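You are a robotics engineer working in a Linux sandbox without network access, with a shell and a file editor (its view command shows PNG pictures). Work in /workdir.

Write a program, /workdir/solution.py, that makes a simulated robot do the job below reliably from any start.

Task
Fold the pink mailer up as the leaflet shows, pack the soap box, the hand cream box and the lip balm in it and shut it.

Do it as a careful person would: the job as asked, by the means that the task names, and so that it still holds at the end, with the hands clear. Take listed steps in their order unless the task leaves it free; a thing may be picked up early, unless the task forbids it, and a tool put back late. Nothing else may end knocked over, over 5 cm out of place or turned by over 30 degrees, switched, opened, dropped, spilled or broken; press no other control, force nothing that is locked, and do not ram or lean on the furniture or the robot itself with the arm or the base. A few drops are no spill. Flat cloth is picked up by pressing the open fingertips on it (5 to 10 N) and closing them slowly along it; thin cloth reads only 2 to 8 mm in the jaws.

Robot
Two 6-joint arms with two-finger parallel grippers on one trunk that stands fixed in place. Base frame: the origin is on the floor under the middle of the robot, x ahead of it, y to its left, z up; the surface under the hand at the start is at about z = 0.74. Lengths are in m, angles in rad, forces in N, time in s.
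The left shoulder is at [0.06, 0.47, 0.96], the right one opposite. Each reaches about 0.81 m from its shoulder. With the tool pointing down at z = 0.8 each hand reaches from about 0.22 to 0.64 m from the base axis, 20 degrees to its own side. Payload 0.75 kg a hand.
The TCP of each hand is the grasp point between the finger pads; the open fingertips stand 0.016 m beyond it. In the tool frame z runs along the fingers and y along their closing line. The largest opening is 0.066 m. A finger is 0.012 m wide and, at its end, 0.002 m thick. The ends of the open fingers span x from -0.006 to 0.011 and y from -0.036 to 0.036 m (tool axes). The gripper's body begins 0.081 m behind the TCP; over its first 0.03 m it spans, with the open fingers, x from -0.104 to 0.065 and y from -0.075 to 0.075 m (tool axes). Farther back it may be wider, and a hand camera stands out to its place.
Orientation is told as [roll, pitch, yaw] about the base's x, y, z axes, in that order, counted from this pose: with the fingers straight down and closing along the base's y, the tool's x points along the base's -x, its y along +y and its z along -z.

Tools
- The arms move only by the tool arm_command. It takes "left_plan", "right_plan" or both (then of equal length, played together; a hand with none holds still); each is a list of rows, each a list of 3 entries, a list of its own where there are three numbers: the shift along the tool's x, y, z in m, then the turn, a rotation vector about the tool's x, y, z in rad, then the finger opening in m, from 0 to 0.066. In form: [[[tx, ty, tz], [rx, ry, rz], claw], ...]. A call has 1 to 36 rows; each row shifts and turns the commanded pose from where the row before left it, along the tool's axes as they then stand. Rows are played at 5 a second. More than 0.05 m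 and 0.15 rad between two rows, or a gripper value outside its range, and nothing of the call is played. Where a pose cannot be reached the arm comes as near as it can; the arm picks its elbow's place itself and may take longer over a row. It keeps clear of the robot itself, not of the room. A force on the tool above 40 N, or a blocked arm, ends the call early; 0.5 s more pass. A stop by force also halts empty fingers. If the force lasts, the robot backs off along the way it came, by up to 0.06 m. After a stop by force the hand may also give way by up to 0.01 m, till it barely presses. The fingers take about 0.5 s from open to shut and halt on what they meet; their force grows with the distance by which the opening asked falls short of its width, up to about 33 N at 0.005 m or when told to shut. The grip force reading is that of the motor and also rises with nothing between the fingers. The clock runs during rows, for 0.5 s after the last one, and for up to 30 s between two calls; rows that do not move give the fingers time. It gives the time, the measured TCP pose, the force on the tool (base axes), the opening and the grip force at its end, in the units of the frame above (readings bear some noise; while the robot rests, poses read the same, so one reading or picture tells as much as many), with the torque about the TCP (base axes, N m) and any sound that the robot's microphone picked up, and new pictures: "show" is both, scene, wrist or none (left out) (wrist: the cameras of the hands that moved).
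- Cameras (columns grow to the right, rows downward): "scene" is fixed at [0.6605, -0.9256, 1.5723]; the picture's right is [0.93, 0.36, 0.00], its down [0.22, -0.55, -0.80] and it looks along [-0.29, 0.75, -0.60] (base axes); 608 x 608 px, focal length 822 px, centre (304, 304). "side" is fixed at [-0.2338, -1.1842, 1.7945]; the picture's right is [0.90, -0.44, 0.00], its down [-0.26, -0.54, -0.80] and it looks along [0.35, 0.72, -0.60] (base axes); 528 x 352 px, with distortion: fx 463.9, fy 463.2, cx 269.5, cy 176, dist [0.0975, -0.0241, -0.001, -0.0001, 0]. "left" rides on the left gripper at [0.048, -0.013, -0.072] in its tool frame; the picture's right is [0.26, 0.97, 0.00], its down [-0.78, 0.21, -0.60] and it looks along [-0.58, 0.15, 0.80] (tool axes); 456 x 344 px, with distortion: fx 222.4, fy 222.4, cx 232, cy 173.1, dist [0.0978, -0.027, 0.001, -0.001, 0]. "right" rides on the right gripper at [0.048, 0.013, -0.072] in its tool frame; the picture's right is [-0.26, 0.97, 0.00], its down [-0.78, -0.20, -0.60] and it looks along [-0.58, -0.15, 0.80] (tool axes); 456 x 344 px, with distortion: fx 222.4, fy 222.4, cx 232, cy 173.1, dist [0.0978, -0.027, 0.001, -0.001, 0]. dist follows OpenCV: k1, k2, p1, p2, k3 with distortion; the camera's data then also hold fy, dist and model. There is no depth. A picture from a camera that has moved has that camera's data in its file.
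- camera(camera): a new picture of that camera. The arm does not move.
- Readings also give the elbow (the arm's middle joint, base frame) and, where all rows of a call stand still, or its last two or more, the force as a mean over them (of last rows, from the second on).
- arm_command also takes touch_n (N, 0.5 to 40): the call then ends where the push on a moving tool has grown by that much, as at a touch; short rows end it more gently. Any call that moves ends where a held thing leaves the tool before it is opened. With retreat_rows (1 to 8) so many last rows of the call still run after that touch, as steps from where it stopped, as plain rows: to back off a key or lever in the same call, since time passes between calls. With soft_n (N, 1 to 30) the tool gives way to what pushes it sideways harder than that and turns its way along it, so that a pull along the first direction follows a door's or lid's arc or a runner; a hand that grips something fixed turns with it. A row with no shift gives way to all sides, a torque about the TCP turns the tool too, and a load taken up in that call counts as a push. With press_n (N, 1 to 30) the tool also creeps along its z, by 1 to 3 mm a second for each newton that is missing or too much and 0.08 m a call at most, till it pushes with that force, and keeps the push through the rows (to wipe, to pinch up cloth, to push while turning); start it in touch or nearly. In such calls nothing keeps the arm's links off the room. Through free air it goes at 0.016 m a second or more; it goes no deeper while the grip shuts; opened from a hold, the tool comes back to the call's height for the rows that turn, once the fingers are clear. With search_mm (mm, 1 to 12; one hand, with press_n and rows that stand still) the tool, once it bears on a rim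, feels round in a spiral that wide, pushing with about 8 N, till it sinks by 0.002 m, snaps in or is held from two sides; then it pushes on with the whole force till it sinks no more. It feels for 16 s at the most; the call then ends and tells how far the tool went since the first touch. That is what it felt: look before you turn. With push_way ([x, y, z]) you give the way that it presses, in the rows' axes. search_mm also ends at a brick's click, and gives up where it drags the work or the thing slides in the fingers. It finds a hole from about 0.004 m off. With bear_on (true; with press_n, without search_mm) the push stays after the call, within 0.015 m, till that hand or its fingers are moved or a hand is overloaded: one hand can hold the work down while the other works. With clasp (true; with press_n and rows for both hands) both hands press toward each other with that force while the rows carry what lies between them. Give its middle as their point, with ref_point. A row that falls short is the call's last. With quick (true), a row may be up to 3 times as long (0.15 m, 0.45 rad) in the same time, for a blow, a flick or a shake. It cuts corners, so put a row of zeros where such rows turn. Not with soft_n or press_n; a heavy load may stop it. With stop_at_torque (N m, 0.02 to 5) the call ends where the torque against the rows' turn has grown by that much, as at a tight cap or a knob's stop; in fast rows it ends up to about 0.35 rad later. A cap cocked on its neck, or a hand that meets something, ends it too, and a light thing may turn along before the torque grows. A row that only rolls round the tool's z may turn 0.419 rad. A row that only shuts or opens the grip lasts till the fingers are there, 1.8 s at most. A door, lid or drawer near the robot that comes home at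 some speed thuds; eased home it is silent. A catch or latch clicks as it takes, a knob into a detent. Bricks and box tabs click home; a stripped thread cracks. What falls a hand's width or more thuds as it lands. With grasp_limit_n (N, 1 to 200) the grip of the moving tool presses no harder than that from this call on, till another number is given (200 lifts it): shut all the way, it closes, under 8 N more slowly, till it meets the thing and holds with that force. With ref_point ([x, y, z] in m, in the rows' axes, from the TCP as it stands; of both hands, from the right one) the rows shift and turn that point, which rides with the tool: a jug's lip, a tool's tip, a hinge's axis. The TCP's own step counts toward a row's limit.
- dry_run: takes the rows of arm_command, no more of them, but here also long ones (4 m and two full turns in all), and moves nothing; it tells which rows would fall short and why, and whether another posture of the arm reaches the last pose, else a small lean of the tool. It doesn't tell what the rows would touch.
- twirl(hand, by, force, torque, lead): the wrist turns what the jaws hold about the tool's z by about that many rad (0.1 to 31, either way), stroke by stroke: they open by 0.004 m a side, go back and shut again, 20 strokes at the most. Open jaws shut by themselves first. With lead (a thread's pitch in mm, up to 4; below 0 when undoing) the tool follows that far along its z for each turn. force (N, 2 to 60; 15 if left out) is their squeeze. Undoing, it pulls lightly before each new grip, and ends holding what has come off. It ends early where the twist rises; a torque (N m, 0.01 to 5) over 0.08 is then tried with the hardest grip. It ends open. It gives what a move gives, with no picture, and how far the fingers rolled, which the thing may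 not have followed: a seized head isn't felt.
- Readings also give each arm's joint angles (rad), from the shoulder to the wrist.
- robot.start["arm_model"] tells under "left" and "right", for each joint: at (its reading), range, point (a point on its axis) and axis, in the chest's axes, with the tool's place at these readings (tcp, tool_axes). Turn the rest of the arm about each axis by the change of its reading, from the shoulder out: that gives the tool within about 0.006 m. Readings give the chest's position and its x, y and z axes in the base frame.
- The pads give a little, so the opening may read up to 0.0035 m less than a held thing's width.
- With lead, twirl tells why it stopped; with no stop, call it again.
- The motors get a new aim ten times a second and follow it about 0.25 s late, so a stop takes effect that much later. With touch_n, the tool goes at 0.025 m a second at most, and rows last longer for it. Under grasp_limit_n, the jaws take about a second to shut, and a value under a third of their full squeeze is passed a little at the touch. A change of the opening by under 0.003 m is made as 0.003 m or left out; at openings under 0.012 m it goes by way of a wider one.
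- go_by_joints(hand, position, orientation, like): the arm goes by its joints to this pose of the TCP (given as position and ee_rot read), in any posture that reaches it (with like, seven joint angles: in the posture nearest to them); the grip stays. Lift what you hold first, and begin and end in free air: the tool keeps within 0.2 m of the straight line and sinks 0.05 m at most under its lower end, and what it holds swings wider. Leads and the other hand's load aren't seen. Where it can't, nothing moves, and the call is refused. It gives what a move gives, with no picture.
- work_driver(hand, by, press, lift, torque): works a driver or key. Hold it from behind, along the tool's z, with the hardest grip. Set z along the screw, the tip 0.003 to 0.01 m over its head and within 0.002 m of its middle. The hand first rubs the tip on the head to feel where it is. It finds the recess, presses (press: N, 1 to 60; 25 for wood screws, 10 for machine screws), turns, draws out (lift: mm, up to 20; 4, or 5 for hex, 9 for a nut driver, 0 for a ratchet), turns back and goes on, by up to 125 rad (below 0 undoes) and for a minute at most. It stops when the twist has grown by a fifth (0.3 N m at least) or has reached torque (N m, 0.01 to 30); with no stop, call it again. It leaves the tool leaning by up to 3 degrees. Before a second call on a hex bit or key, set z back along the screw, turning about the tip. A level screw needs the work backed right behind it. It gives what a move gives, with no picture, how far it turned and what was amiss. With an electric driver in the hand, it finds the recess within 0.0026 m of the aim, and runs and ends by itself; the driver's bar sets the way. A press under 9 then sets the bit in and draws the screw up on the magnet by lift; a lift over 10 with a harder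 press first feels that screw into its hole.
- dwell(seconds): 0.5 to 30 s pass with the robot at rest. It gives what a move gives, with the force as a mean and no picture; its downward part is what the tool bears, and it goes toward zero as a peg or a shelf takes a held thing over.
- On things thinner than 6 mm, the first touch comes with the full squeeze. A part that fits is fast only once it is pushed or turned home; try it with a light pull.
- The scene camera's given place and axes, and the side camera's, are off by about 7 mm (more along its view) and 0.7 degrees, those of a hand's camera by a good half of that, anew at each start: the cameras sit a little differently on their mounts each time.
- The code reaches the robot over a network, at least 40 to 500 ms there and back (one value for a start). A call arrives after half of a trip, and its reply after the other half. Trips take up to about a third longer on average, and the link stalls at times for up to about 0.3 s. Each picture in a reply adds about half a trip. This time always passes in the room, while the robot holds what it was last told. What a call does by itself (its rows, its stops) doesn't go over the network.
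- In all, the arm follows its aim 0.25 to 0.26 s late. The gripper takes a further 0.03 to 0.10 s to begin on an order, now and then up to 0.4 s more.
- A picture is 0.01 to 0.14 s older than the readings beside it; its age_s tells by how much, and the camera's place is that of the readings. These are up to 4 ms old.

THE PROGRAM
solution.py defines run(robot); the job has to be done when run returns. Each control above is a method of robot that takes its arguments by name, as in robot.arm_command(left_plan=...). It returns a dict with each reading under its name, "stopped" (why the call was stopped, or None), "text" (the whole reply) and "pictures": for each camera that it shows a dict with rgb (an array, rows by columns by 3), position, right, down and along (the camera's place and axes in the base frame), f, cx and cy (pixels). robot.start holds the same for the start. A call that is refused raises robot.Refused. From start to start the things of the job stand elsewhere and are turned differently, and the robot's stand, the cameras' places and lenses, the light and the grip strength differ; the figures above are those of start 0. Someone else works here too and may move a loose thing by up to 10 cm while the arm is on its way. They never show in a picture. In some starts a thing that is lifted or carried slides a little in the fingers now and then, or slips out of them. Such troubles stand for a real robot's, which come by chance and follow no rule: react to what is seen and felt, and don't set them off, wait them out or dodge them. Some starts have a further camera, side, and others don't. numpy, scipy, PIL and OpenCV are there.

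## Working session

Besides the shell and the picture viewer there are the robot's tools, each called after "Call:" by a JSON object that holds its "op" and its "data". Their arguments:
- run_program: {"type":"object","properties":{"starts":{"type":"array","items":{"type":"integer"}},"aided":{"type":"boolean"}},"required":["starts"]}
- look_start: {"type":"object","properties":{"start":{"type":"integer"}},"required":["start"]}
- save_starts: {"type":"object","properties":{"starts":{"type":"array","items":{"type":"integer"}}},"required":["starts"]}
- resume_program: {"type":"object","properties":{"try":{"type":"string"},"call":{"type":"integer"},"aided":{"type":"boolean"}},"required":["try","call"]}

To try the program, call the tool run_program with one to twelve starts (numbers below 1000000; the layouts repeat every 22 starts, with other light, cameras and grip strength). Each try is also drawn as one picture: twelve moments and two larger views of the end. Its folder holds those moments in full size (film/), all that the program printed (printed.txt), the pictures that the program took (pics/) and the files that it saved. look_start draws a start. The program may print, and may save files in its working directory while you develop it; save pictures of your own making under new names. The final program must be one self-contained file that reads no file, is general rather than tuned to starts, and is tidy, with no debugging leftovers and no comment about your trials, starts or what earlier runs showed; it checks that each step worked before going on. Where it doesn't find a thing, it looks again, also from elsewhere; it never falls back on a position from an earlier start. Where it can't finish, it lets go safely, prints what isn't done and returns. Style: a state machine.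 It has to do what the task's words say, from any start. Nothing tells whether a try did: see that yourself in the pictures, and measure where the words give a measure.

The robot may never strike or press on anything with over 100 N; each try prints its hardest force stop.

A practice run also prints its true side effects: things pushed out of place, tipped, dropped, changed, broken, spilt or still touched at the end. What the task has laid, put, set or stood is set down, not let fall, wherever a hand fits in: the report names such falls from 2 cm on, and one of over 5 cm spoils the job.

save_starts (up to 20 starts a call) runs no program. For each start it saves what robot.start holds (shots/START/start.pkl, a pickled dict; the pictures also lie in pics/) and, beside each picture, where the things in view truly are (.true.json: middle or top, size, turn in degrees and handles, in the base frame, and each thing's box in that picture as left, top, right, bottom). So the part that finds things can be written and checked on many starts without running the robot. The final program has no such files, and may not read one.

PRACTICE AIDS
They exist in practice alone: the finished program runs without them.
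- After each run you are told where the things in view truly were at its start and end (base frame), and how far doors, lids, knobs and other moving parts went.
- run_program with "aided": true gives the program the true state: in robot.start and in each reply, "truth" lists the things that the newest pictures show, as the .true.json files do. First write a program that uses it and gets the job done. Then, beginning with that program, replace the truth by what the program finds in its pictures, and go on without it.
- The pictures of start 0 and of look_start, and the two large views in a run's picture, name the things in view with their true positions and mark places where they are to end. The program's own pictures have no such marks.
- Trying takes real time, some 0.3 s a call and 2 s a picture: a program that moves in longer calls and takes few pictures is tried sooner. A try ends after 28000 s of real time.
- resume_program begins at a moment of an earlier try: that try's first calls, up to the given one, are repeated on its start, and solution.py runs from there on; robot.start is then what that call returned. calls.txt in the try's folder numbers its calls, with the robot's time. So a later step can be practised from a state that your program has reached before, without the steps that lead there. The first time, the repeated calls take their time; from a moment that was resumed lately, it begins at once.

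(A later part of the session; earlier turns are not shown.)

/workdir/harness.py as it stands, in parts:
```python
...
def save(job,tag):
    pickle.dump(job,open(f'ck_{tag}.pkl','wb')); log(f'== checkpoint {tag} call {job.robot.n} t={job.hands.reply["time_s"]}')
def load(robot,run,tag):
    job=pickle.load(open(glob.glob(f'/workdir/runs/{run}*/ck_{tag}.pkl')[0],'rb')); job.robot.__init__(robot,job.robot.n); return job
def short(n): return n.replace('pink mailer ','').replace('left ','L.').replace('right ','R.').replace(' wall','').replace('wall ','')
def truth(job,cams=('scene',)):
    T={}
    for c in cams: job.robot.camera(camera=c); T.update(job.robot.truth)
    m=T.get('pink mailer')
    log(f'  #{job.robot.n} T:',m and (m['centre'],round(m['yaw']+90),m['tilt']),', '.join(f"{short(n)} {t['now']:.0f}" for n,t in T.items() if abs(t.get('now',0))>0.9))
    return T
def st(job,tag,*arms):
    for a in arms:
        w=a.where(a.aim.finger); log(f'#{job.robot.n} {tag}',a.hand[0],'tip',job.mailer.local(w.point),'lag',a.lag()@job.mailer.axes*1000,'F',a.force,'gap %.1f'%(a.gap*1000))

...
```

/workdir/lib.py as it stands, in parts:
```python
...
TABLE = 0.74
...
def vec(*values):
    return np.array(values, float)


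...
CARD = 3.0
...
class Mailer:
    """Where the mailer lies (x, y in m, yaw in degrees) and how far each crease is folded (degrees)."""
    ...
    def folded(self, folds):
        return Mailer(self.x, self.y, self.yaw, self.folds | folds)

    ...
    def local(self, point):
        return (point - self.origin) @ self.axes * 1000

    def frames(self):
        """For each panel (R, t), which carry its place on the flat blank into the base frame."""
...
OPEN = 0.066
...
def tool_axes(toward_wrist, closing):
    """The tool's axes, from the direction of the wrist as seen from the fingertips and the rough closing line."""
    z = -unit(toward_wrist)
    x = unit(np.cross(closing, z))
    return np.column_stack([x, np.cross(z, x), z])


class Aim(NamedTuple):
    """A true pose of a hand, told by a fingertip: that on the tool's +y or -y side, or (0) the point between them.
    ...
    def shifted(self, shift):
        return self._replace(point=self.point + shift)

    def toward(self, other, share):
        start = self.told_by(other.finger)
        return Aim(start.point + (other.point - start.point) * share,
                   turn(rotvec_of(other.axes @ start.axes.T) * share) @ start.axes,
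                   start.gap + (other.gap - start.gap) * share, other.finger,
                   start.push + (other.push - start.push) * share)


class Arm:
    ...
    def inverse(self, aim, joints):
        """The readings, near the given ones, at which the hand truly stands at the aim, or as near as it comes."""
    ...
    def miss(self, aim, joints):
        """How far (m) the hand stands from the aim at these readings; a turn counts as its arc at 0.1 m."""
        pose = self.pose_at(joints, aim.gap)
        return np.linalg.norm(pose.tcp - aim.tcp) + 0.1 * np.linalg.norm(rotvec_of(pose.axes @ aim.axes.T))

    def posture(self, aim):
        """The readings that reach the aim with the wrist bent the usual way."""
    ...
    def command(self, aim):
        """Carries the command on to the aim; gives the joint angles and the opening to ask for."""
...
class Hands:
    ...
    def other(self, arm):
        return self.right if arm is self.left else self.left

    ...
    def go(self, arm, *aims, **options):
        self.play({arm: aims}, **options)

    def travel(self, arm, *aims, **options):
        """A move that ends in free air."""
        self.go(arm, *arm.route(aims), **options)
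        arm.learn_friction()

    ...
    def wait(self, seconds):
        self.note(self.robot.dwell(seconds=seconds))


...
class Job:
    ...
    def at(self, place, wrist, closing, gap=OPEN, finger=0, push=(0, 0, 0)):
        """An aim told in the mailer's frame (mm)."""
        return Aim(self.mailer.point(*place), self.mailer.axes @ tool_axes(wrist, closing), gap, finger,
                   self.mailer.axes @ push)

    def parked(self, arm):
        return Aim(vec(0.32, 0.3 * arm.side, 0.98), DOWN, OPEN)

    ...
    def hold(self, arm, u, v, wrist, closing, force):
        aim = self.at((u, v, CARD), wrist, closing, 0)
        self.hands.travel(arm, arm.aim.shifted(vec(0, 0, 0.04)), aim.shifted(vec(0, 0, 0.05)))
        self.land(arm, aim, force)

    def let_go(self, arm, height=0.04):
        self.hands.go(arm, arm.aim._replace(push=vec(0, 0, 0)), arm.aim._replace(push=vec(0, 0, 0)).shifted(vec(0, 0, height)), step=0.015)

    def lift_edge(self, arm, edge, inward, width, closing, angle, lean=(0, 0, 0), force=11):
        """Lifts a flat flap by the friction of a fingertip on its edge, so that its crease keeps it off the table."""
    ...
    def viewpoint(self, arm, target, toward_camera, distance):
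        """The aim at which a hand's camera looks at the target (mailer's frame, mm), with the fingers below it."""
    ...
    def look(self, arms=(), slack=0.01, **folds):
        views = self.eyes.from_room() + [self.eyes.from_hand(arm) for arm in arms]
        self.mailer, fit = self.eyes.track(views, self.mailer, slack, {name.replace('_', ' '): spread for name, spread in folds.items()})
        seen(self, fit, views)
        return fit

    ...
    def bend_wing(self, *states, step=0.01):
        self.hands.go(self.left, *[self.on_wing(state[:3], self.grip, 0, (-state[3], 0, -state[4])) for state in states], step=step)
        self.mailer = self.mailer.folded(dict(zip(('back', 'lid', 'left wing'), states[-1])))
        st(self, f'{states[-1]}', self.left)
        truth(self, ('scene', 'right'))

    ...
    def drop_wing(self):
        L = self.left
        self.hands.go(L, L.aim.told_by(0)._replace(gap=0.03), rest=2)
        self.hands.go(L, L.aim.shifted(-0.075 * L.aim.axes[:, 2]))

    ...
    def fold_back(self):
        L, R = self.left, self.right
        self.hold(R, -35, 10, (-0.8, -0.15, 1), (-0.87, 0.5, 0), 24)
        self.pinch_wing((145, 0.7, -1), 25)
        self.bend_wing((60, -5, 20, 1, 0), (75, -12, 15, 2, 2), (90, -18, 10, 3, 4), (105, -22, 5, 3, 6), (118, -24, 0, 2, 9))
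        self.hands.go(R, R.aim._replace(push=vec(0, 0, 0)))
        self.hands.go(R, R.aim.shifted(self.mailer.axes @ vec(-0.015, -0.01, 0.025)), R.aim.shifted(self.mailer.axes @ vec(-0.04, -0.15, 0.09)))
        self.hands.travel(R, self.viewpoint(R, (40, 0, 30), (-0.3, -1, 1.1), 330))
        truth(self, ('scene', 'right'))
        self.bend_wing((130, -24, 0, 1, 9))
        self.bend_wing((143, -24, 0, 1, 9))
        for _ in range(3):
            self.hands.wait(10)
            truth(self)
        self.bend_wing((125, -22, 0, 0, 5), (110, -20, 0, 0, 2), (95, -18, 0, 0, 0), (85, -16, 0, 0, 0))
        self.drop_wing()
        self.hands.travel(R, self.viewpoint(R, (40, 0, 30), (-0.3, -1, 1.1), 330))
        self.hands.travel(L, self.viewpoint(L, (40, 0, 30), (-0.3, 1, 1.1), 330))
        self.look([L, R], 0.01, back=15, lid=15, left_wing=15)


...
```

```bash
cd /workdir && cat src/c_vision.py
```

```text
# ---------------------------------------------------------------- pictures

class View:
    """A picture with its camera, and maps of its colours that do not depend on the light."""

    def __init__(self, picture):
        self.rgb = np.asarray(picture['rgb'])
        axes = np.array([picture['right'], picture['down'], picture['along']], float).T
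        self.given = self.pose = np.array(picture['position'], float), Rotation.from_matrix(axes).as_matrix()
        self.focal = vec(picture['f'], picture.get('fy', picture['f']))
        self.centre = vec(picture['cx'], picture['cy'])
        self.dist = np.array(picture.get('dist', np.zeros(5)), float)
        smooth = cv2.GaussianBlur(self.rgb.astype(np.float32), (0, 0), 0.7)
        logs = np.log(smooth + 6)
        self.bright = smooth.max(axis=2) / np.percentile(smooth.max(axis=2), 90)
        self.dark = self.bright < 0.3
        magenta = logs[..., 0] + logs[..., 2] - 2 * logs[..., 1]
        warm = logs[..., 0] - logs[..., 2]
        grey = (self.bright > 0.55) & (np.abs(magenta) < 0.2) & (np.abs(warm) < 0.4)
        if grey.sum() > 500:
            magenta, warm = magenta - np.median(magenta[grey]), warm - np.median(warm[grey])
        self.magenta, self.warm = magenta, warm
        self.tints = {'mailer': np.clip(magenta / 0.38, 0, 1)}

    def project(self, points, pose=None):
        position, axes = pose or self.pose
        q = (points - position) @ axes
        depth = np.maximum(q[..., 2], 1e-3)
        x, y = q[..., 0] / depth, q[..., 1] / depth
        k1, k2, p1, p2, k3 = self.dist
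        r2 = np.minimum(x * x + y * y, 2.5)
        gain = 1 + r2 * (k1 + r2 * (k2 + r2 * k3))
        lens = np.stack([x * gain + (2 * p1 * x * y + p2 * (r2 + 2 * x * x)) * (r2 < 2.5),
                         y * gain + (2 * p2 * x * y + p1 * (r2 + 2 * y * y)) * (r2 < 2.5)], -1)
        return np.clip(lens * self.focal + self.centre, -2e4, 2e4)

    def inside(self, pixels, margin=0):
        rows, cols = self.dark.shape
        return ((pixels[..., 0] >= margin) & (pixels[..., 0] <= cols - 1 - margin)
                & (pixels[..., 1] >= margin) & (pixels[..., 1] <= rows - 1 - margin))

    def normals(self, points, ways, pose):
        """Pixels of points on lines, and the lines' normals in the picture."""
        pixels = self.project(points, pose)
        along = self.project(points + 0.001 * ways, pose) - pixels
        return pixels, along[:, ::-1] * [1, -1] / (np.linalg.norm(along, axis=1, keepdims=True) + 1e-9)

    def silhouette(self, plates, pose=None, scale=1):
        position, axes = pose or self.pose
        mask = np.zeros(np.multiply(self.dark.shape, scale), np.uint8)
        for plate, R, t in plates:
            sides = np.roll(plate.outline, -1, axis=0) - plate.outline
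            dense = (plate.outline[:, None] + sides[:, None] * np.linspace(0, 1, 8, endpoint=False)[:, None])
            for layer in np.linspace(-1, 1, 3 + round(plate.half[2] / 0.0006) // 4 * 4):
                points = (dense.reshape(-1, 3) + layer * plate.half) @ R.T + t
                points = points[(points - position) @ axes[:, 2] > 0.01]
                if len(points) > 2:
                    pixels = (self.project(points, pose) + 0.5) * scale - 0.5
                    cv2.fillPoly(mask, [np.round(pixels * 8).astype(np.int32)], 1, shift=3)
        return mask


def sample(image, pixels):
    grid = np.asarray(pixels, np.float32)
    flat = grid.reshape(-1, grid.shape[-2], 2)
    values = cv2.remap(np.asarray(image, np.float32), flat, None, cv2.INTER_LINEAR, borderMode=cv2.BORDER_REPLICATE)
    return values.reshape(grid.shape[:-1])


def nudged(pose, change):
    return pose[0] + change[:3], turn(change[3:6]) @ pose[1]


def find_steps(view, tint, blind, pixels, normals, reach):
    """Along each normal, the nearest place where the tint falls away. Gives which were found, and their pixels."""
    steps = np.arange(-reach - 4, reach + 4.1)
    line = pixels[:, None] + steps[:, None] * normals[:, None]
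    values, hidden = sample(tint, line), (sample(blind, line) > 0.5) | ~view.inside(line)

    def mean(profile, shifts):
        return sum(profile[:, 4 + k:len(steps) - 4 + k] for k in shifts) / len(shifts)

    drop = mean(values, (-3, -2, -1)) - mean(values, (1, 2, 3))
    usable = (mean(hidden * 1.0, (-4, -3, 3, 4)) == 0) & (drop > 0.45)
    score = np.where(usable, drop - 0.3 * np.abs(steps[4:-4]) / max(reach, 6), -1)
    best, rows = score.argmax(1), np.arange(len(pixels))
    window = values[rows[:, None], best[:, None] + np.arange(1, 8)]
    high, low = window[:, :2].mean(1), window[:, -2:].mean(1)
    share = np.clip((window - low[:, None]) / np.maximum(high - low, 0.2)[:, None], 0, 1)
    return score[rows, best] > 0, pixels + (steps[best + 4] + share.sum(1) - 3.5)[:, None] * normals


def robust_step(residuals, p, sigmas, reach):
    """One Gauss-Newton step on residuals in pixels, with Gaussian priors about zero.

    Gives the new parameters, their covariance and the number of residuals that agree with them.
    """
    r = residuals(p)
    jacobian = np.stack([(residuals(p + step * 0.01) - r) / 0.01 for step in np.diag(sigmas)], 1)
    move = np.zeros(len(p))
    for scale in (reach / 2, reach / 3, reach / 4, reach / 5):
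        weights = 0.3 / (1 + ((r + jacobian @ move) / max(scale, 0.8)) ** 2) ** 2 / max(scale, 1)
        normal = jacobian.T @ (jacobian * weights[:, None]) + np.eye(len(p))
        move = -np.linalg.solve(normal, jacobian.T @ (weights * r) + p / sigmas)
    agree = int((np.abs(r + jacobian @ move) < 1.5).sum())
    return p + move * sigmas, np.linalg.inv(normal) * np.outer(sigmas, sigmas), agree


def rim_points(thing):
    return np.vstack([plate.rim @ R.T + t for plate, R, t in thing.plates()])


def match_outline(view, thing, pose, reach):
    """Pairs the silhouette of a thing with the picture's edges.

    Gives the indices of the rim points, their outward normals, the pixels found and the number of points in sight.
    """
    plates, points = thing.plates(), rim_points(thing)
    pixels, normals = view.normals(points, np.vstack([plate.ways @ R.T for plate, R, _ in plates]), pose)
    across = pixels[:, None] + vec(-3, -1, 1, 3)[:, None] * normals[:, None]
    cover = sample(view.silhouette(plates, pose, 2), (across + 0.5) * 2 - 0.5) > 0.5
    outward = cover[:, :2].all(1) & ~cover[:, 2:].any(1)
    inward = cover[:, 2:].all(1) & ~cover[:, :2].any(1)
    normals[inward] *= -1
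    index = np.flatnonzero((outward | inward) & view.inside(pixels, 4) & ((points - pose[0]) @ pose[1][:, 2] > 0.02))
    if len(index) == 0:
        return index, normals[index], pixels[index], 0
    found, edges = find_steps(view, view.tints[thing.name], view.dark, pixels[index], normals[index], reach)
    in_sight = int((sample(view.dark, across[index]) < 0.5).all(1).sum())
    return index[found], normals[index][found], edges[found], in_sight


class Fit(NamedTuple):
    values: np.ndarray
    covariance: np.ndarray
    agree: int      # points of the silhouette that lie on an edge
    share: float    # their share of those in sight


def refine(views, state_of, sigmas, reaches=(24, 16, 10, 6, 4, 3)):
    """Fits parameters so that a thing's silhouette meets the pictures'.

    state_of(parameters) gives the thing and one camera pose for each view.
    """
    sigmas = np.asarray(sigmas, float)
    fit = Fit(np.zeros(len(sigmas)), np.diag(sigmas ** 2), 0, 0.0)
    for reach in reaches:
        thing, poses = state_of(fit.values)
        matches = [match_outline(view, thing, pose, reach) for view, pose in zip(views, poses)]

        def residuals(p):
            model, cameras = state_of(p)
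            points = rim_points(model)
            return np.concatenate([((view.project(points[index], pose) - edges) * normals).sum(1)
                                   for view, pose, (index, normals, edges, _) in zip(views, cameras, matches)])

        if sum(len(match[0]) for match in matches) >= 8:
            values, covariance, agree = robust_step(residuals, fit.values, sigmas, reach)
            fit = Fit(values, covariance, agree, agree / max(sum(match[3] for match in matches), 1))
    return fit


def fit_mount(view, pose, gap):
    """How a hand camera sits off its given pose (tool frame), from the outline of the fingertips; None if unseen."""
    lines = (((18.6, 8.8, -20), (11.5, -1.4, 11), 14), ((7, 0, 16), (1.2, 0, 16), 6), ((-1.3, 0, 13), (-6.9, 0, -20), 14))
    points = np.vstack([(np.linspace(a, b, n) + vec(0, gap * 500, 0)) * vec(1, s, 1) / 1000
                        for s in (1, -1) for a, b, n in lines])
    ways = np.vstack([[-s * unit(np.subtract(b, a) * vec(1, s, 1))] * n for s in (1, -1) for a, b, n in lines])
    black = np.clip((0.6 - view.bright) / 0.45, 0, 1)
    sigmas, mount, agree = vec(0.003, 0.003, 0.004, 0.007, 0.007, 0.007), np.zeros(6), 0
    for reach in (24, 18, 12, 8, 5, 3):
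        pixels, normals = view.normals(points, ways, nudged(pose, mount))
        found, edges = find_steps(view, black, black < 0, pixels, normals, reach)
        mount, _, agree = robust_step(lambda p: ((view.project(points, nudged(pose, p)) - edges) * normals).sum(1)[found],
                                      mount, sigmas, reach)
    return mount if agree > 0.8 * len(points) else None


def table_grid(height, cell):
    x, y = np.meshgrid(np.arange(0.0, 0.85, cell), np.arange(-0.6, 0.6, cell), indexing='ij')
    return np.stack([x, y, np.full_like(x, TABLE + height)], -1)


def search_blank(views):
    """The flat blank's rough place: where its outline best covers the pink that the views show on the table."""
    cell, reach = 0.005, 64
    grid = table_grid(CARD / 1000, cell)
    evidence = np.zeros(grid.shape[:2], np.float32)
    for view in views:
        pixels = view.project(grid)
        evidence += (2 * sample(view.tints['mailer'], pixels) - 1) * view.inside(pixels) * (1 - sample(view.dark, pixels))
    evidence = np.pad(np.clip(evidence, -1, 1), reach)
    best, blank = 0, None
    for yaw in range(-180, 180, 3):
        shape = np.zeros((2 * reach + 1, 2 * reach + 1), np.uint8)
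        for plate, R, t in Mailer(0, 0, yaw).plates():
            cv2.fillPoly(shape, [np.round((plate.outline @ R.T + t)[:, 1::-1] / cell + reach).astype(np.int32)], 1)
        template = (2.0 * shape - cv2.dilate(shape, np.ones((13, 13)))).astype(np.float32)
        score = cv2.matchTemplate(evidence, template, cv2.TM_CCORR) / shape.sum()
        if score.max() > best:
            best, blank = score.max(), Mailer(*grid[np.unravel_index(score.argmax(), score.shape)][:2], yaw)
    return blank if best > 0.6 else None
```

```bash
cd /workdir && cat harness.py dry.py clear.py last.sh solution.py t9.py build.py src/z_dev.py geo.py
```

```text
"""dev only: counts calls, logs, checkpoints, truth"""
import sys,os,pickle,copy,time,numpy as np,cv2,glob
np.set_printoptions(precision=1,suppress=True,linewidth=220)
def log(*a):
    with open('log.txt','a') as f: print(*a,file=f)
class Spy:
    def __init__(s,robot,n=0): s.r=robot; s.n=n; s.start=robot.start; s.Refused=robot.Refused; s.last=robot.start; s.truth={}; s.all={}
    def __getstate__(s): return {'n':s.n}
    def __getattr__(s,k):
        if k.startswith('__') or k=='r': raise AttributeError(k)
        f=getattr(s.r,k)
        def g(**kw):
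            r=f(**kw); s.n+=1; s.last=r
            if r.get('stopped'): log(f'  #{s.n} STOP',r['stopped'])
            for l in r['text'].split('\n'):
                if any(w in l for w in ('short','sound','click','heard')): log(f'  #{s.n} !',l[:200])
            if r.get('pictures'): s.truth={t['name']:t for t in r.get('truth') or []}
            if k!='camera': s.all={}
            if r.get('pictures'): s.all.update(s.truth)
            return r
        return g
def save(job,tag):
    pickle.dump(job,open(f'ck_{tag}.pkl','wb')); log(f'== checkpoint {tag} call {job.robot.n} t={job.hands.reply["time_s"]}')
def load(robot,run,tag):
    job=pickle.load(open(glob.glob(f'/workdir/runs/{run}*/ck_{tag}.pkl')[0],'rb')); job.robot.__init__(robot,job.robot.n); return job
def short(n): return n.replace('pink mailer ','').replace('left ','L.').replace('right ','R.').replace(' wall','').replace('wall ','')
def truth(job,cams=('scene',)):
    T={}
    for c in cams: job.robot.camera(camera=c); T.update(job.robot.truth)
    m=T.get('pink mailer')
    log(f'  #{job.robot.n} T:',m and (m['centre'],round(m['yaw']+90),m['tilt']),', '.join(f"{short(n)} {t['now']:.0f}" for n,t in T.items() if abs(t.get('now',0))>0.9))
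    return T
def st(job,tag,*arms):
    for a in arms:
        w=a.where(a.aim.finger); log(f'#{job.robot.n} {tag}',a.hand[0],'tip',job.mailer.local(w.point),'lag',a.lag()@job.mailer.axes*1000,'F',a.force,'gap %.1f'%(a.gap*1000))

NAMES={'front':'front wall','back':'back wall','lid':'lid','tuck':'tuck flap'}
for h in('left','right'):
    for a,b in(('front ear','front ear'),('back ear','back ear'),('outer','outer wall'),('top','wall top'),('inner','inner wall'),('wing','lid wing')): NAMES[f'{h} {a}']=f'{h} {b}'
def seen(job,fit,views):
    import lib
    T=job.robot.all; m=job.mailer; t=T.get('pink mailer'); s=''
    if t: s='err %.0f %.0f %.0f|'%((m.x-t['centre'][0])*1000,(m.y-t['centre'][1])*1000,m.yaw-t['yaw']-90)
    for n,v in m.folds.items():
        t=T.get('pink mailer '+NAMES.get(n,'?'))
        if abs(v)>3 or t and abs(t['now'])>3: s+=f" {short(n)} {v:.0f}/"+(f"{t['now']:.0f}" if t else '?')
    log(f'  #{job.robot.n} SEEN %.3f %.3f %.0f share %.2f n %d'%(m.x,m.y,m.yaw,fit.share,fit.agree),s)
    ims=[]
    for v in views:
        im=np.ascontiguousarray(v.rgb[:,:,::-1]); k=2 if v.arm else 1.5; im=cv2.resize(im,None,fx=k,fy=k)
        for plate,R,t in m.plates():
            o=plate.outline; d=(o[:,None]+(np.roll(o,-1,0)-o)[:,None]*np.linspace(0,1,6)[:,None]).reshape(-1,3)
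            cv2.polylines(im,[np.round(((v.project(d@R.T+t)+.5)*k-.5)*8).astype(np.int32)],True,(0,255,0),1,cv2.LINE_AA,3)
        cv2.imwrite(f'seen_{job.robot.n:03d}_{v.name}.jpg',im)
    pickle.dump((views,m,dict(T)),open(f'views_{job.robot.n:03d}.pkl','wb'))
"""offline: plays Job methods with a perfect arm; reports reach, joints, clearances"""
import lib,pickle,numpy as np,harness
from lib import *
np.set_printoptions(precision=0,suppress=True,linewidth=220)
lib.st=lib.truth=lib.save=lib.seen=lambda *a,**k:None; lib.log=lambda *a:None
def hull(gap):
    P=[(x,s*(gap/2+y),z) for s in (1,-1) for x,y,z in ((-1,0,16),(9,0,16),(-1,2,16),(9,2,16),(-28,0,-42),(22,0,-42),(-28,24,-42),(22,24,-42))]
    P+=[(x,y,z) for x in (-32,25) for y in (-75,0,75) for z in (-66,-95)]+[(65,y,z) for y in (-30,30) for z in (-70,-100)]
    P+=[(x,y,z) for x,z in ((-104,-112),(-90,-92),(-70,-130)) for y in (-22,22)]+[(x,y,z) for x in (-30,30) for y in (-30,30) for z in (-160,-230)]
    return np.array(P)/1000
class Fake:
    def __init__(s,start): s.start=start
def make(x=.34,y=0,yaw=0,start=9):
    j=Job(Fake(pickle.load(open(f'/workdir/shots/{start}/start.pkl','rb')))); j.mailer=Mailer(x,y,yaw); H=j.hands
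    def play(paths,step=.03,rest=0,**k):
        import inspect; f=[x for x in inspect.stack()[1:] if x.function not in('go','travel','play','settle')][0]
        for arm,aims in paths.items():
            miss=0;low=1;plat=1;Q=[];sep=1
            for aim in aims:
                a0=arm.aim
                for i in range(1,9):
                    a=a0.toward(aim,i/8); arm.command(a); p,R,_=arm.forward(arm.wanted); Q.append(arm.wanted)
                    miss=max(miss,np.linalg.norm(p-a.tcp)+.1*np.linalg.norm(rotvec_of(R@a.axes.T))); P=hull(a.gap*1000)@a.axes.T+a.tcp
                    low=min(low,P[16:,2].min()-TABLE); plat=min(plat,np.maximum(P[:,0]-.18,P[:,2]-.83).min())
                    o=H.other(arm).aim; O=hull(o.gap*1000)@o.axes.T+o.tcp
                    if len(paths)==1: sep=min(sep,np.linalg.norm(P[:,None]-O[None],axis=2).min())
            arm.joints=arm.wanted.copy(); arm.gap=arm.aim.gap; Q=np.degrees(Q)
            bad=miss>.001 or low<.02 or plat<.012 or np.abs(Q[:,4]).min()<14 or sep<.035
            if bad or VERB: print('!!' if bad else '  ',f'{f.function}:{f.lineno}',arm.hand[0],'miss %.0f low %.0f plat %.0f sep %.0f'%(miss*1e3,low*1e3,plat*1e3,sep*1e3),'q',Q[-1],'min|q6| %.0f'%np.abs(Q[:,4]).min())
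    H.play=play; H.wait=lambda s:None; H.settle=lambda *a,**k:None
    H.play({a:[j.parked(a)] for a in (j.left,j.right)})
    return j
VERB=0
"""dev only: clearances between gripper parts and the mailer, table, platform, other hand"""
import numpy as np,pickle,cv2
from lib import *
np.set_printoptions(precision=0,suppress=True,linewidth=220)
def _hex(c,n=(5,5,7)):
    c=np.array(c,float).reshape(2,2,2,3); out=[]
    for k,a in enumerate(np.linspace(0,1,n[2])):
        for i,b in enumerate(np.linspace(0,1,n[0])):
            for j,d in enumerate(np.linspace(0,1,n[1])):
                if k in(0,n[2]-1) or i in(0,n[0]-1) or j in(0,n[1]-1):
                    p=c[0]*(1-a)+c[1]*a; p=p[0]*(1-b)+p[1]*b; out.append(p[0]*(1-d)+p[1]*d)
    return np.array(out)
def _box(x,y,z,n=(6,6,4)): return _hex([(a,b,c) for c in z for a in x for b in y],n)
FING=_hex([(x,y,16) for x in(-1,9) for y in(0,2)]+[(x,y,-42) for x in(-28,22) for y in(0,24)],(5,3,13))
ROOT=_box((-28,22),(0,24),(-42,-66),(5,3,4))
FIX={'rail':_box((-32,25),(-75,75),(-66,-95),(6,14,4)),'cam':_box((25,65),(-30,30),(-70,-110),(5,6,5)),
     'brk':_box((-104,-32),(-22,22),(-92,-130),(8,5,5)),'wrist':_box((-32,32),(-35,35),(-95,-230),(6,6,12))}
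def parts(aim):
    g=aim.gap*500; P={}
    for s,n in((1,'f+'),(-1,'f-')):
        F=(np.vstack([FING,ROOT])+(0,g,0))*(1,s,1); P[n+'tip']=F[F[:,2]>4]; P[n]=F[F[:,2]<=4]
    P.update(FIX)
    return {k:v/1000@aim.axes.T+aim.tcp for k,v in P.items()}
def plate_dist(P,plate,R,t):
    q=(P-t)@R; o=plate.outline[:,:2]; e=np.roll(o,-1,0)-o; d=q[:,None,:2]-o
    s=np.clip((d*e).sum(-1)/(e*e).sum(-1),0,1); d2=np.linalg.norm(d-s[...,None]*e,axis=-1).min(1)
    cr=((o[:,1]>q[:,None,1])!=(np.roll(o,-1,0)[:,1]>q[:,None,1]))&(q[:,None,0]<o[:,0]+e[:,0]*(q[:,None,1]-o[:,1])/(e[:,1]+1e-12))
    d2=np.where(cr.sum(1)%2,0,d2); dz=np.abs(q[:,2])-plate.half[2]
    return np.where(d2>0,np.hypot(d2,np.maximum(dz,0)),dz)
def clearances(aim,mailer,other=None,skip=()):
    P=parts(aim); out={}
    for name,(R,t) in mailer.frames().items():
        for k,p in P.items():
            if (k,name) in skip or name in skip or k in skip: continue
            out[f'{k}|{name}']=plate_dist(p,PANELS[name][3],R,t).min()*1000
    for k,p in P.items():
        if 'tip' not in k and k not in('f+','f-'): out[f'{k}|table']=(p[:,2].min()-TABLE)*1000
        out[f'{k}|platform']=np.maximum(p[:,0]-.18,p[:,2]-.83).min()*1000
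    if other is not None:
        from scipy.spatial import cKDTree
        O=cKDTree(np.vstack(list(parts(other).values())))
        for k,p in P.items(): out[f'{k}|hand']=O.query(p)[0].min()*1000
    return out
def worst(c,n=4,tips=False):
    return ', '.join(f'{k} {v:.0f}' for k,v in sorted(((k,v) for k,v in c.items() if tips or 'tip' not in k),key=lambda x:x[1])[:n])
def reach(arm,aim):
    q=arm.posture(aim); return np.degrees(q),round(1000*arm.miss(aim,q))
#!/bin/bash
# usage: last.sh [cols] [h] [n] [glob] -> log and montage of the last run's pictures
D=$(ls -dt runs/*/ | head -1); echo $D; cat $D/log.txt 2>/dev/null | cut -c1-220
F=$(ls $D/${4:-pics/*scene.png} | grep -v /000_ | tail -${3:-12}); [ -n "$F" ] && python3 mont.py v/a.png ${1:-3} ${2:-400} $F
import sys; sys.path.insert(0,'/workdir')
from lib import *
from harness import *
def run(robot):
    j=load(robot,'023','raised'); j.fold_back(); save(j,'back')
import dry; dry.VERB=0
j=dry.make(.342,0,0); j.look=lambda *a,**k:None
j.lift_wing(); j.raise_back(); j.fold_back()
import glob,sys
parts=[open(f).read().rstrip('\n') for f in sorted(glob.glob('/workdir/src/[a-z]_*.py'))]
open('/workdir/lib.py','w').write('\n\n\n'.join(parts)+'\n')
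from harness import st, truth, save, log, seen
import numpy as np, cv2, json, glob
def load(path):
    c=json.load(open(path[:-4]+'.json')); c={k:(np.array(v) if isinstance(v,list) else v) for k,v in c.items()}
    c['rgb']=cv2.imread(path)[:,:,::-1].copy(); return c
def proj(c,P):
    Q=(np.asarray(P,float)-c['position'])@np.array([c['right'],c['down'],c['along']]).T
    x=Q[...,0]/Q[...,2]; y=Q[...,1]/Q[...,2]
    if 'dist' in c:
        k1,k2,p1,p2,k3=c['dist']; r2=np.minimum(x*x+y*y,2.5); g=1+k1*r2+k2*r2*r2+k3*r2**3
        x,y=x*g+2*p1*x*y+p2*(r2+2*x*x), y*g+p1*(r2+2*y*y)+2*p2*x*y
    u=np.stack([c['f']*x+c['cx'],c.get('fy',c['f'])*y+c['cy']],-1); u[Q[...,2]<=0]=-1e4
    return u
def truth(i):
    th={}
    for f in glob.glob(f'/workdir/shots/{i}/pics/*.true.json'):
        for t in json.load(open(f))['things']: th[t['name']]=t
    return th
def rect(c,org,ex,ey,nx,ny,res):
    X,Y=np.meshgrid(np.arange(nx)*res,np.arange(ny)*res)
    P=np.array(org)+X[...,None]*np.array(ex)+Y[...,None]*np.array(ey)
    u=proj(c,P).astype(np.float32)
    return cv2.remap(c['rgb'],u[...,0],u[...,1],cv2.INTER_CUBIC)
```

View /workdir/start0/pics/000_scene.png

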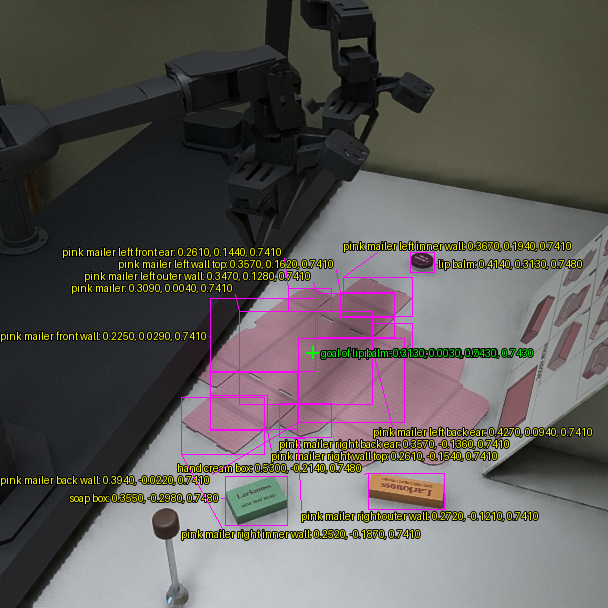

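```bash
cd /workdir && cat > dry.py <<'EOF'
"""offline: plays Job methods with a perfect arm; reports reach, joints, clearances"""
import lib,pickle,numpy as np,harness,inspect,clear
from lib import *
np.set_printoptions(precision=0,suppress=True,linewidth=220)
lib.st=lib.truth=lib.save=lib.seen=lambda *a,**k:None; lib.log=lambda *a:None
class Fake:
    def __init__(s,start): s.start=start
VERB=0; STATE={}; TRACE=[]; LIMIT=6
_folded=Mailer.folded; _init=Aim.__new__
def make(x=.39,y=0,yaw=0,folds=None,start=9):
    j=Job(Fake(pickle.load(open(f'/workdir/shots/{start}/start.pkl','rb')))); j.mailer=Mailer(x,y,yaw,folds); H=j.hands
    for name in('on','against'):
        if hasattr(j,name):
            def wrap(f):
                def g(panel,folds,*a,**k):
                    aim=f(panel,folds,*a,**k); STATE[id(aim.axes)]=(aim.axes,j.mailer.folded(folds),panel); return aim
                return g
            setattr(j,name,wrap(getattr(j,name)))
    def play(paths,step=.03,rest=0,**k):
        f=[x for x in inspect.stack()[1:] if x.function not in('go','travel','play','settle')][0]
        res={a:dict(miss=0,Q=[],C={}) for a in paths}
        for aims in zip(*paths.values()):
            a0={arm:arm.aim for arm in paths}
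            for i in range(1,5):
                for arm,aim in zip(paths,aims): arm.command(a0[arm].toward(aim,i/4))
                for arm,aim in zip(paths,aims):
                    r=res[arm]; r['Q'].append(arm.wanted); r['miss']=max(r['miss'],arm.miss(arm.aim,arm.wanted))
                    s=STATE.get(id(aim.axes))
                    if i==4 or (i==2 and not s):
                        m=s[1] if s else j.mailer; TRACE.append((f.function,arm.hand,arm.aim,m))
                        for kk,v in clear.clearances(arm.aim,m,H.other(arm).aim).items(): r['C'][kk]=min(v,r['C'].get(kk,999))
        for arm,r in res.items():
            arm.joints=arm.wanted.copy(); arm.gap=arm.aim.gap; Q=np.degrees(r['Q'])
            C={k:v for k,v in r['C'].items() if v<(LIMIT+8 if k.endswith(('hand','platform','table','caddy')) else LIMIT) and ('tip' not in k or v<-1 or 'hand' in k)}
            bad=r['miss']>.001 or np.abs(Q[:,4]).min()<14 or C
            if bad or VERB: print(f'{f.function}:{f.lineno}',arm.hand[0],'MISS %.0f'%(r['miss']*1e3) if r['miss']>.001 else '',Q[-1],'Q6 %.0f'%np.abs(Q[:,4]).min() if np.abs(Q[:,4]).min()<20 else '',harness.short(clear.worst(C,5,True)))
    H.play=play; H.wait=lambda s:None; H.settle=lambda *a,**k:None; j.look=lambda *a,**k:None
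    H.play({a:[j.parked(a)] for a in (j.left,j.right)})
    return j
EOF
python3 - <<'EOF'
import re
s=open('/workdir/clear.py').read()
s=s.replace("""        out[f'{k}|platform']""","""        out[f'{k}|caddy']=np.max([np.abs(p[:,0]-.375)-.07,p[:,1]+.335,p[:,2]-TABLE-.15],axis=0).min()*1000
        out[f'{k}|platform']""")
s+='''
def best_pose(arm,make_aim,x0,scale,samples,skip=(),n=400,cap=25,seed=0):
    """random search of the parameters of make_aim for the largest clearance over samples [(mailer, other aim)]"""
    rng=np.random.default_rng(seed); q0=arm.posture(make_aim(np.array(x0,float)))
    def score(x):
        aim=make_aim(x); q=arm.inverse(aim,q0); C={}
        for m,o in samples:
            for k,v in clearances(aim,m,o,skip).items():
                if 'tip' not in k or 'hand' in k: C[k]=min(v-(8 if k.endswith(('hand','platform','table','caddy')) else 0),C.get(k,999))
        v=np.array(list(C.values()))
        return min(v.min(),cap)-0.05*np.clip(cap-v,0,None).sum()-3000*max(0,arm.miss(aim,q)-.0003)-max(0,22-abs(np.degrees(q[4])))-max(0,45-np.degrees(q[2]))*.3-.5*np.sum(((x-x0)/scale)**2),C,q
    x=np.array(x0,float); x0=x.copy(); b=score(x)
    for i in range(n):
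        y=x+rng.normal(size=len(x))*scale*(1-i/n)**2*(rng.random(len(x))<.6); s=score(y)
        if s[0]>b[0]: x,b=y,s
    print(np.round(x,2).tolist(),'score %.0f'%b[0],worst(b[1],5,True),np.degrees(b[2])); return x
'''
open('/workdir/clear.py','w').write(s)

s=open('/workdir/src/f_job.py').read()
s=s.replace("""        for _ in range(3):
            self.hands.wait(10)
            truth(self)
        self.bend_wing((125, -22, 0, 0, 5), (110, -20, 0, 0, 2), (95, -18, 0, 0, 0), (85, -16, 0, 0, 0))
        self.drop_wing()
""","""        self.hands.wait(15)
        self.bend_wing((125, -24, 0, 0, 9), (110, -24, 0, 0, 9))
        self.bend_wing((100, -24, 0, 0, 8), (92, -22, 0, 0, 6))
        self.bend_wing((86, -18, 0, 0, 2))
        self.drop_wing()
""")
s+='''
    def against(self, panel, folds, place, wrist, closing, gap, finger=0, force=0, off=0):
        """An aim with a fingertip on a panel's outer face (place on the flat blank, mm), which pushes square to it."""
        R, t = self.mailer.folded(folds).frames()[panel]
        return Aim(R @ vec(*place, -CARD / 2 - off) / 1000 + t, self.mailer.axes @ tool_axes(wrist, closing), gap, finger, R[:, 2] * force)

    def front_aim(self, angle, lean, force):
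        wrist = vec(-lean, 0.15, 1)
        aim = self.against('front', {'front': angle}, (-119, 35), wrist, (1, 0, 0), OPEN, -1, force)
        if angle < 90 - np.degrees(np.arctan(lean)):
            return aim.shifted(aim.axes[:, 2] * 0.013)
        return self.against('front', {'front': angle}, (-106, 35), wrist, (1, 0, 0), OPEN, -1, force)

    def fold_front(self):
        L, R = self.left, self.right
        self.hold(R, *HOLD_F, 24)
        self.lift_edge(L, (-119, 35), (1, 0), 62.5, (1, 0, 0), 50, (0, 0.15, 0))
        truth(self)
        self.hands.travel(L, self.front_aim(15, 0.33, 0).shifted(self.mailer.axes @ vec(-0.008, 0, 0)))
        self.hands.go(L, *[self.front_aim(a, 0.33, f) for a, f in ((15, 0), (30, 2), (45, 3), (60, 3), (75, 4), (90, 5), (108, 6))], step=0.008)
        st(self, 'front up', L)
        truth(self)
        self.hands.go(R, R.aim._replace(push=vec(0, 0, 0)))
        self.hands.go(R, R.aim.shifted(self.mailer.axes @ vec(0, -0.02, 0.02)), R.aim.shifted(self.mailer.axes @ vec(0, -0.15, 0.09)))
        self.hands.go(L, *[self.front_aim(a, lean, f) for a, lean, f in ((120, 0.4, 7), (132, 0.5, 8), (142, 0.6, 9))], step=0.008)
        st(self, 'front over', L)
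        truth(self)
        self.hands.wait(15)
        self.hands.go(L, *[self.front_aim(a, lean, f) for a, lean, f in ((130, 0.5, 7), (115, 0.4, 4), (100, 0.33, 2), (85, 0.33, 0), (72, 0.33, 0))], step=0.008)
        self.let_go(L, 0.06)
        self.mailer = self.mailer.folded({'front': 84})
        self.hands.travel(R, self.viewpoint(R, (0, 0, 30), (-0.3, -1, 1.1), 330))
        self.hands.travel(L, self.viewpoint(L, (0, 0, 30), (-0.3, 1, 1.1), 330))
        self.look([L, R], 0.01, front=15, back=8, lid=8)


HOLD_F = -10, 0, (-0.1, -0.9, 1), (0, -1, 0)
'''
open('/workdir/src/f_job.py','w').write(s)
EOF
python3 build.py; cat > t9.py <<'EOF'
import dry,clear,lib; from lib import *
j=dry.make(folds={'back':85,'lid':-15,'left wing':15})
j.fold_front()
S=[(m,a) for f,h,a,m in dry.TRACE if h=='left' and f in('lift_edge','fold_front') and m.folds['front']<=108 and j.mailer.local(a.point)[2]<70][:24:4]
S+=[(j.mailer.folded({'front':a}),j.front_aim(a,.33,0)) for a in(90,108)]
for sp in (-90,-130,180,90):
  clear.best_pose(j.right,lambda x:j.at((x[0],x[1],3),(x[2],x[3],1),(np.cos(np.radians(x[4])),np.sin(np.radians(x[4])),0),0),[0,0,-.1,-.8,sp],np.array([15,12,.15,.2,25]),S[::2]+S[-1:],skip=('base',),n=120)
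EOF
time python3 t9.py
```

```text
land:754 r  [ 47.  44.  96.  82.  24. 152.]  f+tip|base -1, f+|base 5, rail|table 10
bear:748 r  [ 47.  44.  96.  82.  24. 152.]  f+tip|base -1, f+|base 5, rail|table 10
land:752 l  [ 68.  36.  98. -25.  34.  -2.]  rail|platform 9
land:754 l  [ 68.  37.  98. -25.  33.  -1.]  rail|platform 9
bear:748 l  [ 68.  37.  98. -25.  33.  -1.]  rail|platform 9
lift_edge:775 l  [ 66.  37.  97. -25.  33.  -3.]  f-tip|front -1, rail|platform 13
lift_edge:779 l  [ 64.  32.  94. -20.  40. -11.]  f-tip|front -1
fold_front:903 l  [ 67.  37.  97. -24.  34.  -3.]  rail|hand 14
fold_front:904 l  [ 58.  37.  86. -17.  42. -19.]  f-|front 0, f-|hand 11, rail|hand 12, f+|hand 12
fold_front:907 r  [ 47.  44.  96.  82.  24. 152.]  f+tip|base -1, f+|base 5, rail|table 10, rail|hand 11
fold_front:913 l  [ 61.  34.  91. -19.  40. -15.]  f-|front 0
fold_front:916 r  [ 46.  11.  99.   4.  64. -43.]  brk|caddy 11
[-16.44, -2.52, -0.04, -0.66, -76.39] score -14 f+|front -1, f-|front -1, rail|hand -1, rail|front -1, rail|right front ear -1 [ 49.  44.  92.  51.  26. 169.]
[1.13, -13.38, -0.1, -0.75, -159.53] score -17 brk|hand -4, rail|front -1, rail|lid -1, f+|front 1, rail|right front ear 2 [  47.   44.   93.   63.   24. -113.]
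[-7.34, -6.62, -0.11, -0.75, 201.57] score -17 brk|hand -4, rail|front -1, cam|front -1, f+|front -1, rail|lid 1 [  48.   43.   94.   62.   22. -113.]
[-0.74, -5.52, -0.0, -0.64, 90.59] score -11 brk|lid -1, rail|hand -1, brk|right wing -0, cam|front 2, wrist|hand 12 [46. 46. 86. 45. 31. 10.]
real	0m43.343s
user	0m43.354s
sys	0m0.092s
```

```bash
cd /workdir && python3 - <<'EOF'
s=open('/workdir/src/f_job.py').read()
i=s.index('    def front_aim')
s=s[:i]+'''    def front_aim(self, angle, force):
        lean = np.interp(angle, (100, 142), (0.33, 0.55))
        edge = angle < 72
        aim = self.against('front', {'front': angle}, (-119 if edge else -106, 35), (-lean, 0.25, 1), (1, 0, 0), 0.032, -1, force)
        return aim.shifted(aim.axes[:, 2] * 0.013 * edge)

    def fold_front(self):
        L, R = self.left, self.right
        self.hold(R, *HOLD_F, 24)
        self.lift_edge(L, (-119, 25), (1, 0), 62.5, (1, 0, 0), 50, (0.05, 0.2, 0))
        truth(self)
        if HOLD_G:
            self.let_go(R)
            self.hold(R, *HOLD_G, 24)
        self.hands.travel(L, self.front_aim(15, 0).shifted(self.mailer.axes @ vec(-0.008, 0, 0)))
        self.hands.go(L, *[self.front_aim(a, f) for a, f in ((15, 0), (30, 2), (45, 3), (60, 3), (75, 4), (90, 5), (108, 6))], step=0.008)
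        st(self, 'front up', L)
        truth(self)
        self.hands.go(L, *[self.front_aim(a, f) for a, f in ((120, 7), (132, 8), (142, 9))], step=0.008)
        st(self, 'front over', L)
        truth(self)
        self.hands.wait(15)
        self.hands.go(L, *[self.front_aim(a, f) for a, f in ((130, 7), (115, 4), (100, 2), (85, 0), (74, 0))], step=0.008)
        self.mailer = self.mailer.folded({'front': 84})
        self.let_go(L, 0.06)
        self.hands.travel(L, self.viewpoint(L, (0, 0, 30), (-0.3, 1, 1.1), 330))
        self.look([L], 0.01, front=15, back=8, lid=8)


HOLD_F = 25, -45, (-0.25, -0.2, 1), (0, -1, 0)
HOLD_G = None
'''
open('/workdir/src/f_job.py','w').write(s)
EOF
python3 build.py; cat > t9.py <<'EOF'
import dry,clear,lib; from lib import *
j=dry.make(folds={'back':85,'lid':-15,'left wing':15})
j.fold_front()
S=[(m,a) for f,h,a,m in dry.TRACE if h=='left' and f in('lift_edge')]
S=[S[0],S[10]]+[(j.mailer.folded({'front':a}),j.front_aim(a,0)) for a in(90,115,142)]
for sp in (-90,-135,180):
  clear.best_pose(j.right,lambda x:j.at((x[0],x[1],3),(x[2],x[3],1),(np.cos(np.radians(x[4])),np.sin(np.radians(x[4])),0),0),[25,-50,-.25,-.25,sp],np.array([10,12,.15,.15,25]),S,skip=('base',),n=160,cap=15)
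EOF
time python3 t9.py
```

```text
land:754 r  [  52.   44.   84.   -7.   35. -124.]  f+tip|base -1, f-tip|base -1, cam|R.wing 6
bear:748 r  [  52.   44.   84.   -7.   35. -124.]  f+tip|base -1, f-tip|base -1, cam|R.wing 6
land:752 l  [ 66.  36.  97. -19.  32.  -8.]  rail|hand 9, rail|platform 13
land:754 l  [ 66.  37.  97. -19.  31.  -7.]  rail|hand 6, rail|platform 13, brk|hand 14
bear:748 l  [ 66.  37.  97. -19.  31.  -7.]  rail|hand 6, rail|platform 13, brk|hand 14
lift_edge:775 l  [ 65.  38.  96. -18.  31.  -9.]  f-tip|front -1, rail|hand 3, brk|hand 11, f+|hand 13
lift_edge:779 l  [ 63.  33.  92. -14.  39. -16.]  f-tip|front -1, f+|hand 3, rail|hand 6, f+tip|hand 9, brk|hand 11
lift_edge:784 l  [ 68.  29.  97. -16.  39. -10.]  f+|hand 7, f+tip|hand 9
fold_front:905 l  [ 68.  35. 103. -28.  25.   3.]  rail|platform -1
fold_front:906 l  [ 59.  33.  95. -20.  31. -13.]  f-|front 1, rail|platform 7, brk|hand 7, f+|hand 13
fold_front:909 l  [ 60.  37.  95. -40.  28.   6.]  brk|hand 5, f+|hand 10, f-|hand 11
fold_front:913 l  [ 62.  32.  98. -18.  31. -12.]  f-|front 1, brk|hand 6, f+|hand 12, f-|hand 14
let_go:763 l  [ 62.  25.  95. -14.  40. -16.]  brk|hand 12
[30.83, -63.55, -0.25, -0.24, -80.29] score -4 cam|right wing 0, f-|front 0, f+|front 1, cam|lid 3, f+|right front ear 4 [  49.   42.   89.   -3.   30. -139.]
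[34.0, -60.84, -0.15, -0.41, -100.83] score -5 cam|right wing 1, cam|lid 1, f+|front 2, f+|right front ear 3, f-|front 9 [  45.   42.   91.   22.   27. -143.]
[26.37, -64.4, -0.11, -0.27, 161.9] score -5 rail|right wing -0, rail|lid -0, f+|front 6, f-|lid 8, f-|back 9 [ 47.  44.  84.  10.  38. -32.]
real	0m45.558s
user	0m45.346s
sys	0m0.098s
```

```bash
cd /workdir && python3 - <<'EOF'
s=open('/workdir/src/f_job.py').read()
s=s.replace("(-119 if edge else -106, 35), (-lean, 0.25, 1)","(-119 if edge else -106, -80), (-lean, 0.25, 1)")
s=s.replace("self.lift_edge(L, (-119, 25), (1, 0), 62.5, (1, 0, 0), 50, (0.05, 0.2, 0))","self.lift_edge(L, (-119, -80), (1, 0), 62.5, (1, 0, 0), 50, (0.03, 0.2, 0))")
s=s.replace("HOLD_F = 25, -45, (-0.25, -0.2, 1), (0, -1, 0)","HOLD_F = 15, -140, (-0.05, -0.55, 1), (0, -1, 0)")
s=s.replace("lean = np.interp(angle, (100, 142), (0.33, 0.55))","lean = np.interp(angle, (15, 50, 100, 142), (0.27, 0.33, 0.33, 0.55))")
s=s.replace("(1, 0, 0), 0.032, -1, force)","(1, 0, 0), np.interp(angle, (15, 60), (0.06, 0.032)), -1, force)")
open('/workdir/src/f_job.py','w').write(s)
EOF
python3 build.py; cat > t9.py <<'EOF'
import dry,clear,lib; from lib import *
dry.VERB=0
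j=dry.make(folds={'back':85,'lid':-15,'left wing':15})
j.fold_front()
S=[(m,a) for f,h,a,m in dry.TRACE if h=='left' and f in('lift_edge')]
S=[S[0],S[10]]+[(j.mailer.folded({'front':a}),j.front_aim(a,0)) for a in(90,115,142)]
for sp in (-90,180):
  clear.best_pose(j.right,lambda x:j.at((x[0],x[1],3),(x[2],x[3],1),(np.cos(np.radians(x[4])),np.sin(np.radians(x[4])),0),0),[15,-140,-.05,-.5,sp],np.array([10,6,.15,.15,25]),S,skip=('base','right outer','right top','right inner'),n=100,cap=15)
EOF
time python3 t9.py
```

```text
hold:759 r MISS 10 [ 34.  28. 108.  44.  32. 172.]  
land:752 r MISS 7 [ 34.  34. 108.  52.  28. 169.]  
land:754 r  [ 34.  35. 108.  53.  28. 168.]  f+tip|R.outer -1
bear:748 r  [ 34.  35. 108.  53.  28. 168.]  f+tip|R.outer -1
land:752 l  [ 71.  52.  65. -16.  48.  -8.]  rail|platform 11
land:754 l  [ 71.  53.  65. -16.  47.  -8.]  rail|platform 11
bear:748 l  [ 71.  53.  65. -16.  47.  -8.]  rail|platform 11
lift_edge:775 l  [ 70.  54.  64. -16.  48.  -9.]  f-tip|front -1
lift_edge:779 l  [ 68.  50.  59. -14.  55. -14.]  f-tip|front -1
fold_front:906 l  [ 66.  52.  59. -16.  50. -14.]  f-|front 1, f-|R.front ear 5
fold_front:913 l  [ 68.  50.  63. -15.  49. -12.]  f-|front 1
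[17.67, -145.2, -0.06, -0.54, -84.17] score 15 f-|right front ear 15, rail|hand 18, cam|right wing 20, f+|right front ear 23, rail|table 28 [ 34.  35. 109.  53.  27. 160.]
[17.04, -151.01, -0.08, -0.6, 168.5] score 13 brk|hand 15, f+|right front ear 24, f-|right back ear 25, rail|hand 26, wrist|caddy 30 [ 32.  35. 109.  59.  27. -98.]
real	0m14.931s
user	0m15.029s
sys	0m0.064s
```

```bash
cd /workdir && sed -i 's/^HOLD_F = .*/HOLD_F = 17, -145, (-0.06, -0.54, 1), (0.3, -1, 0)/' src/f_job.py && python3 build.py && cat > solution.py <<'EOF'
import sys; sys.path.insert(0,'/workdir')
from lib import *
from harness import *
def run(robot):
    j=load(robot,'023','raised'); j.fold_back(); save(j,'back'); j.fold_front(); save(j,'front')
EOF
cat > t9.py <<'EOF'
import dry,clear,lib; from lib import *
j=dry.make(folds={'back':85,'lid':-15,'left wing':15})
j.fold_front()
EOF
python3 t9.py | grep -v 'tip|'
```

```text
hold:759 r  [ 34.  28. 109.  44.  32. 159.]  brk|caddy 11
land:752 l  [ 71.  52.  65. -16.  48.  -8.]  rail|platform 11
land:754 l  [ 71.  53.  65. -16.  47.  -8.]  rail|platform 11
bear:748 l  [ 71.  53.  65. -16.  47.  -8.]  rail|platform 11
fold_front:906 l  [ 66.  52.  59. -16.  50. -14.]  f-|front 1, f-|R.front ear 5
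fold_front:913 l  [ 68.  50.  63. -15.  49. -12.]  f-|front 1
```

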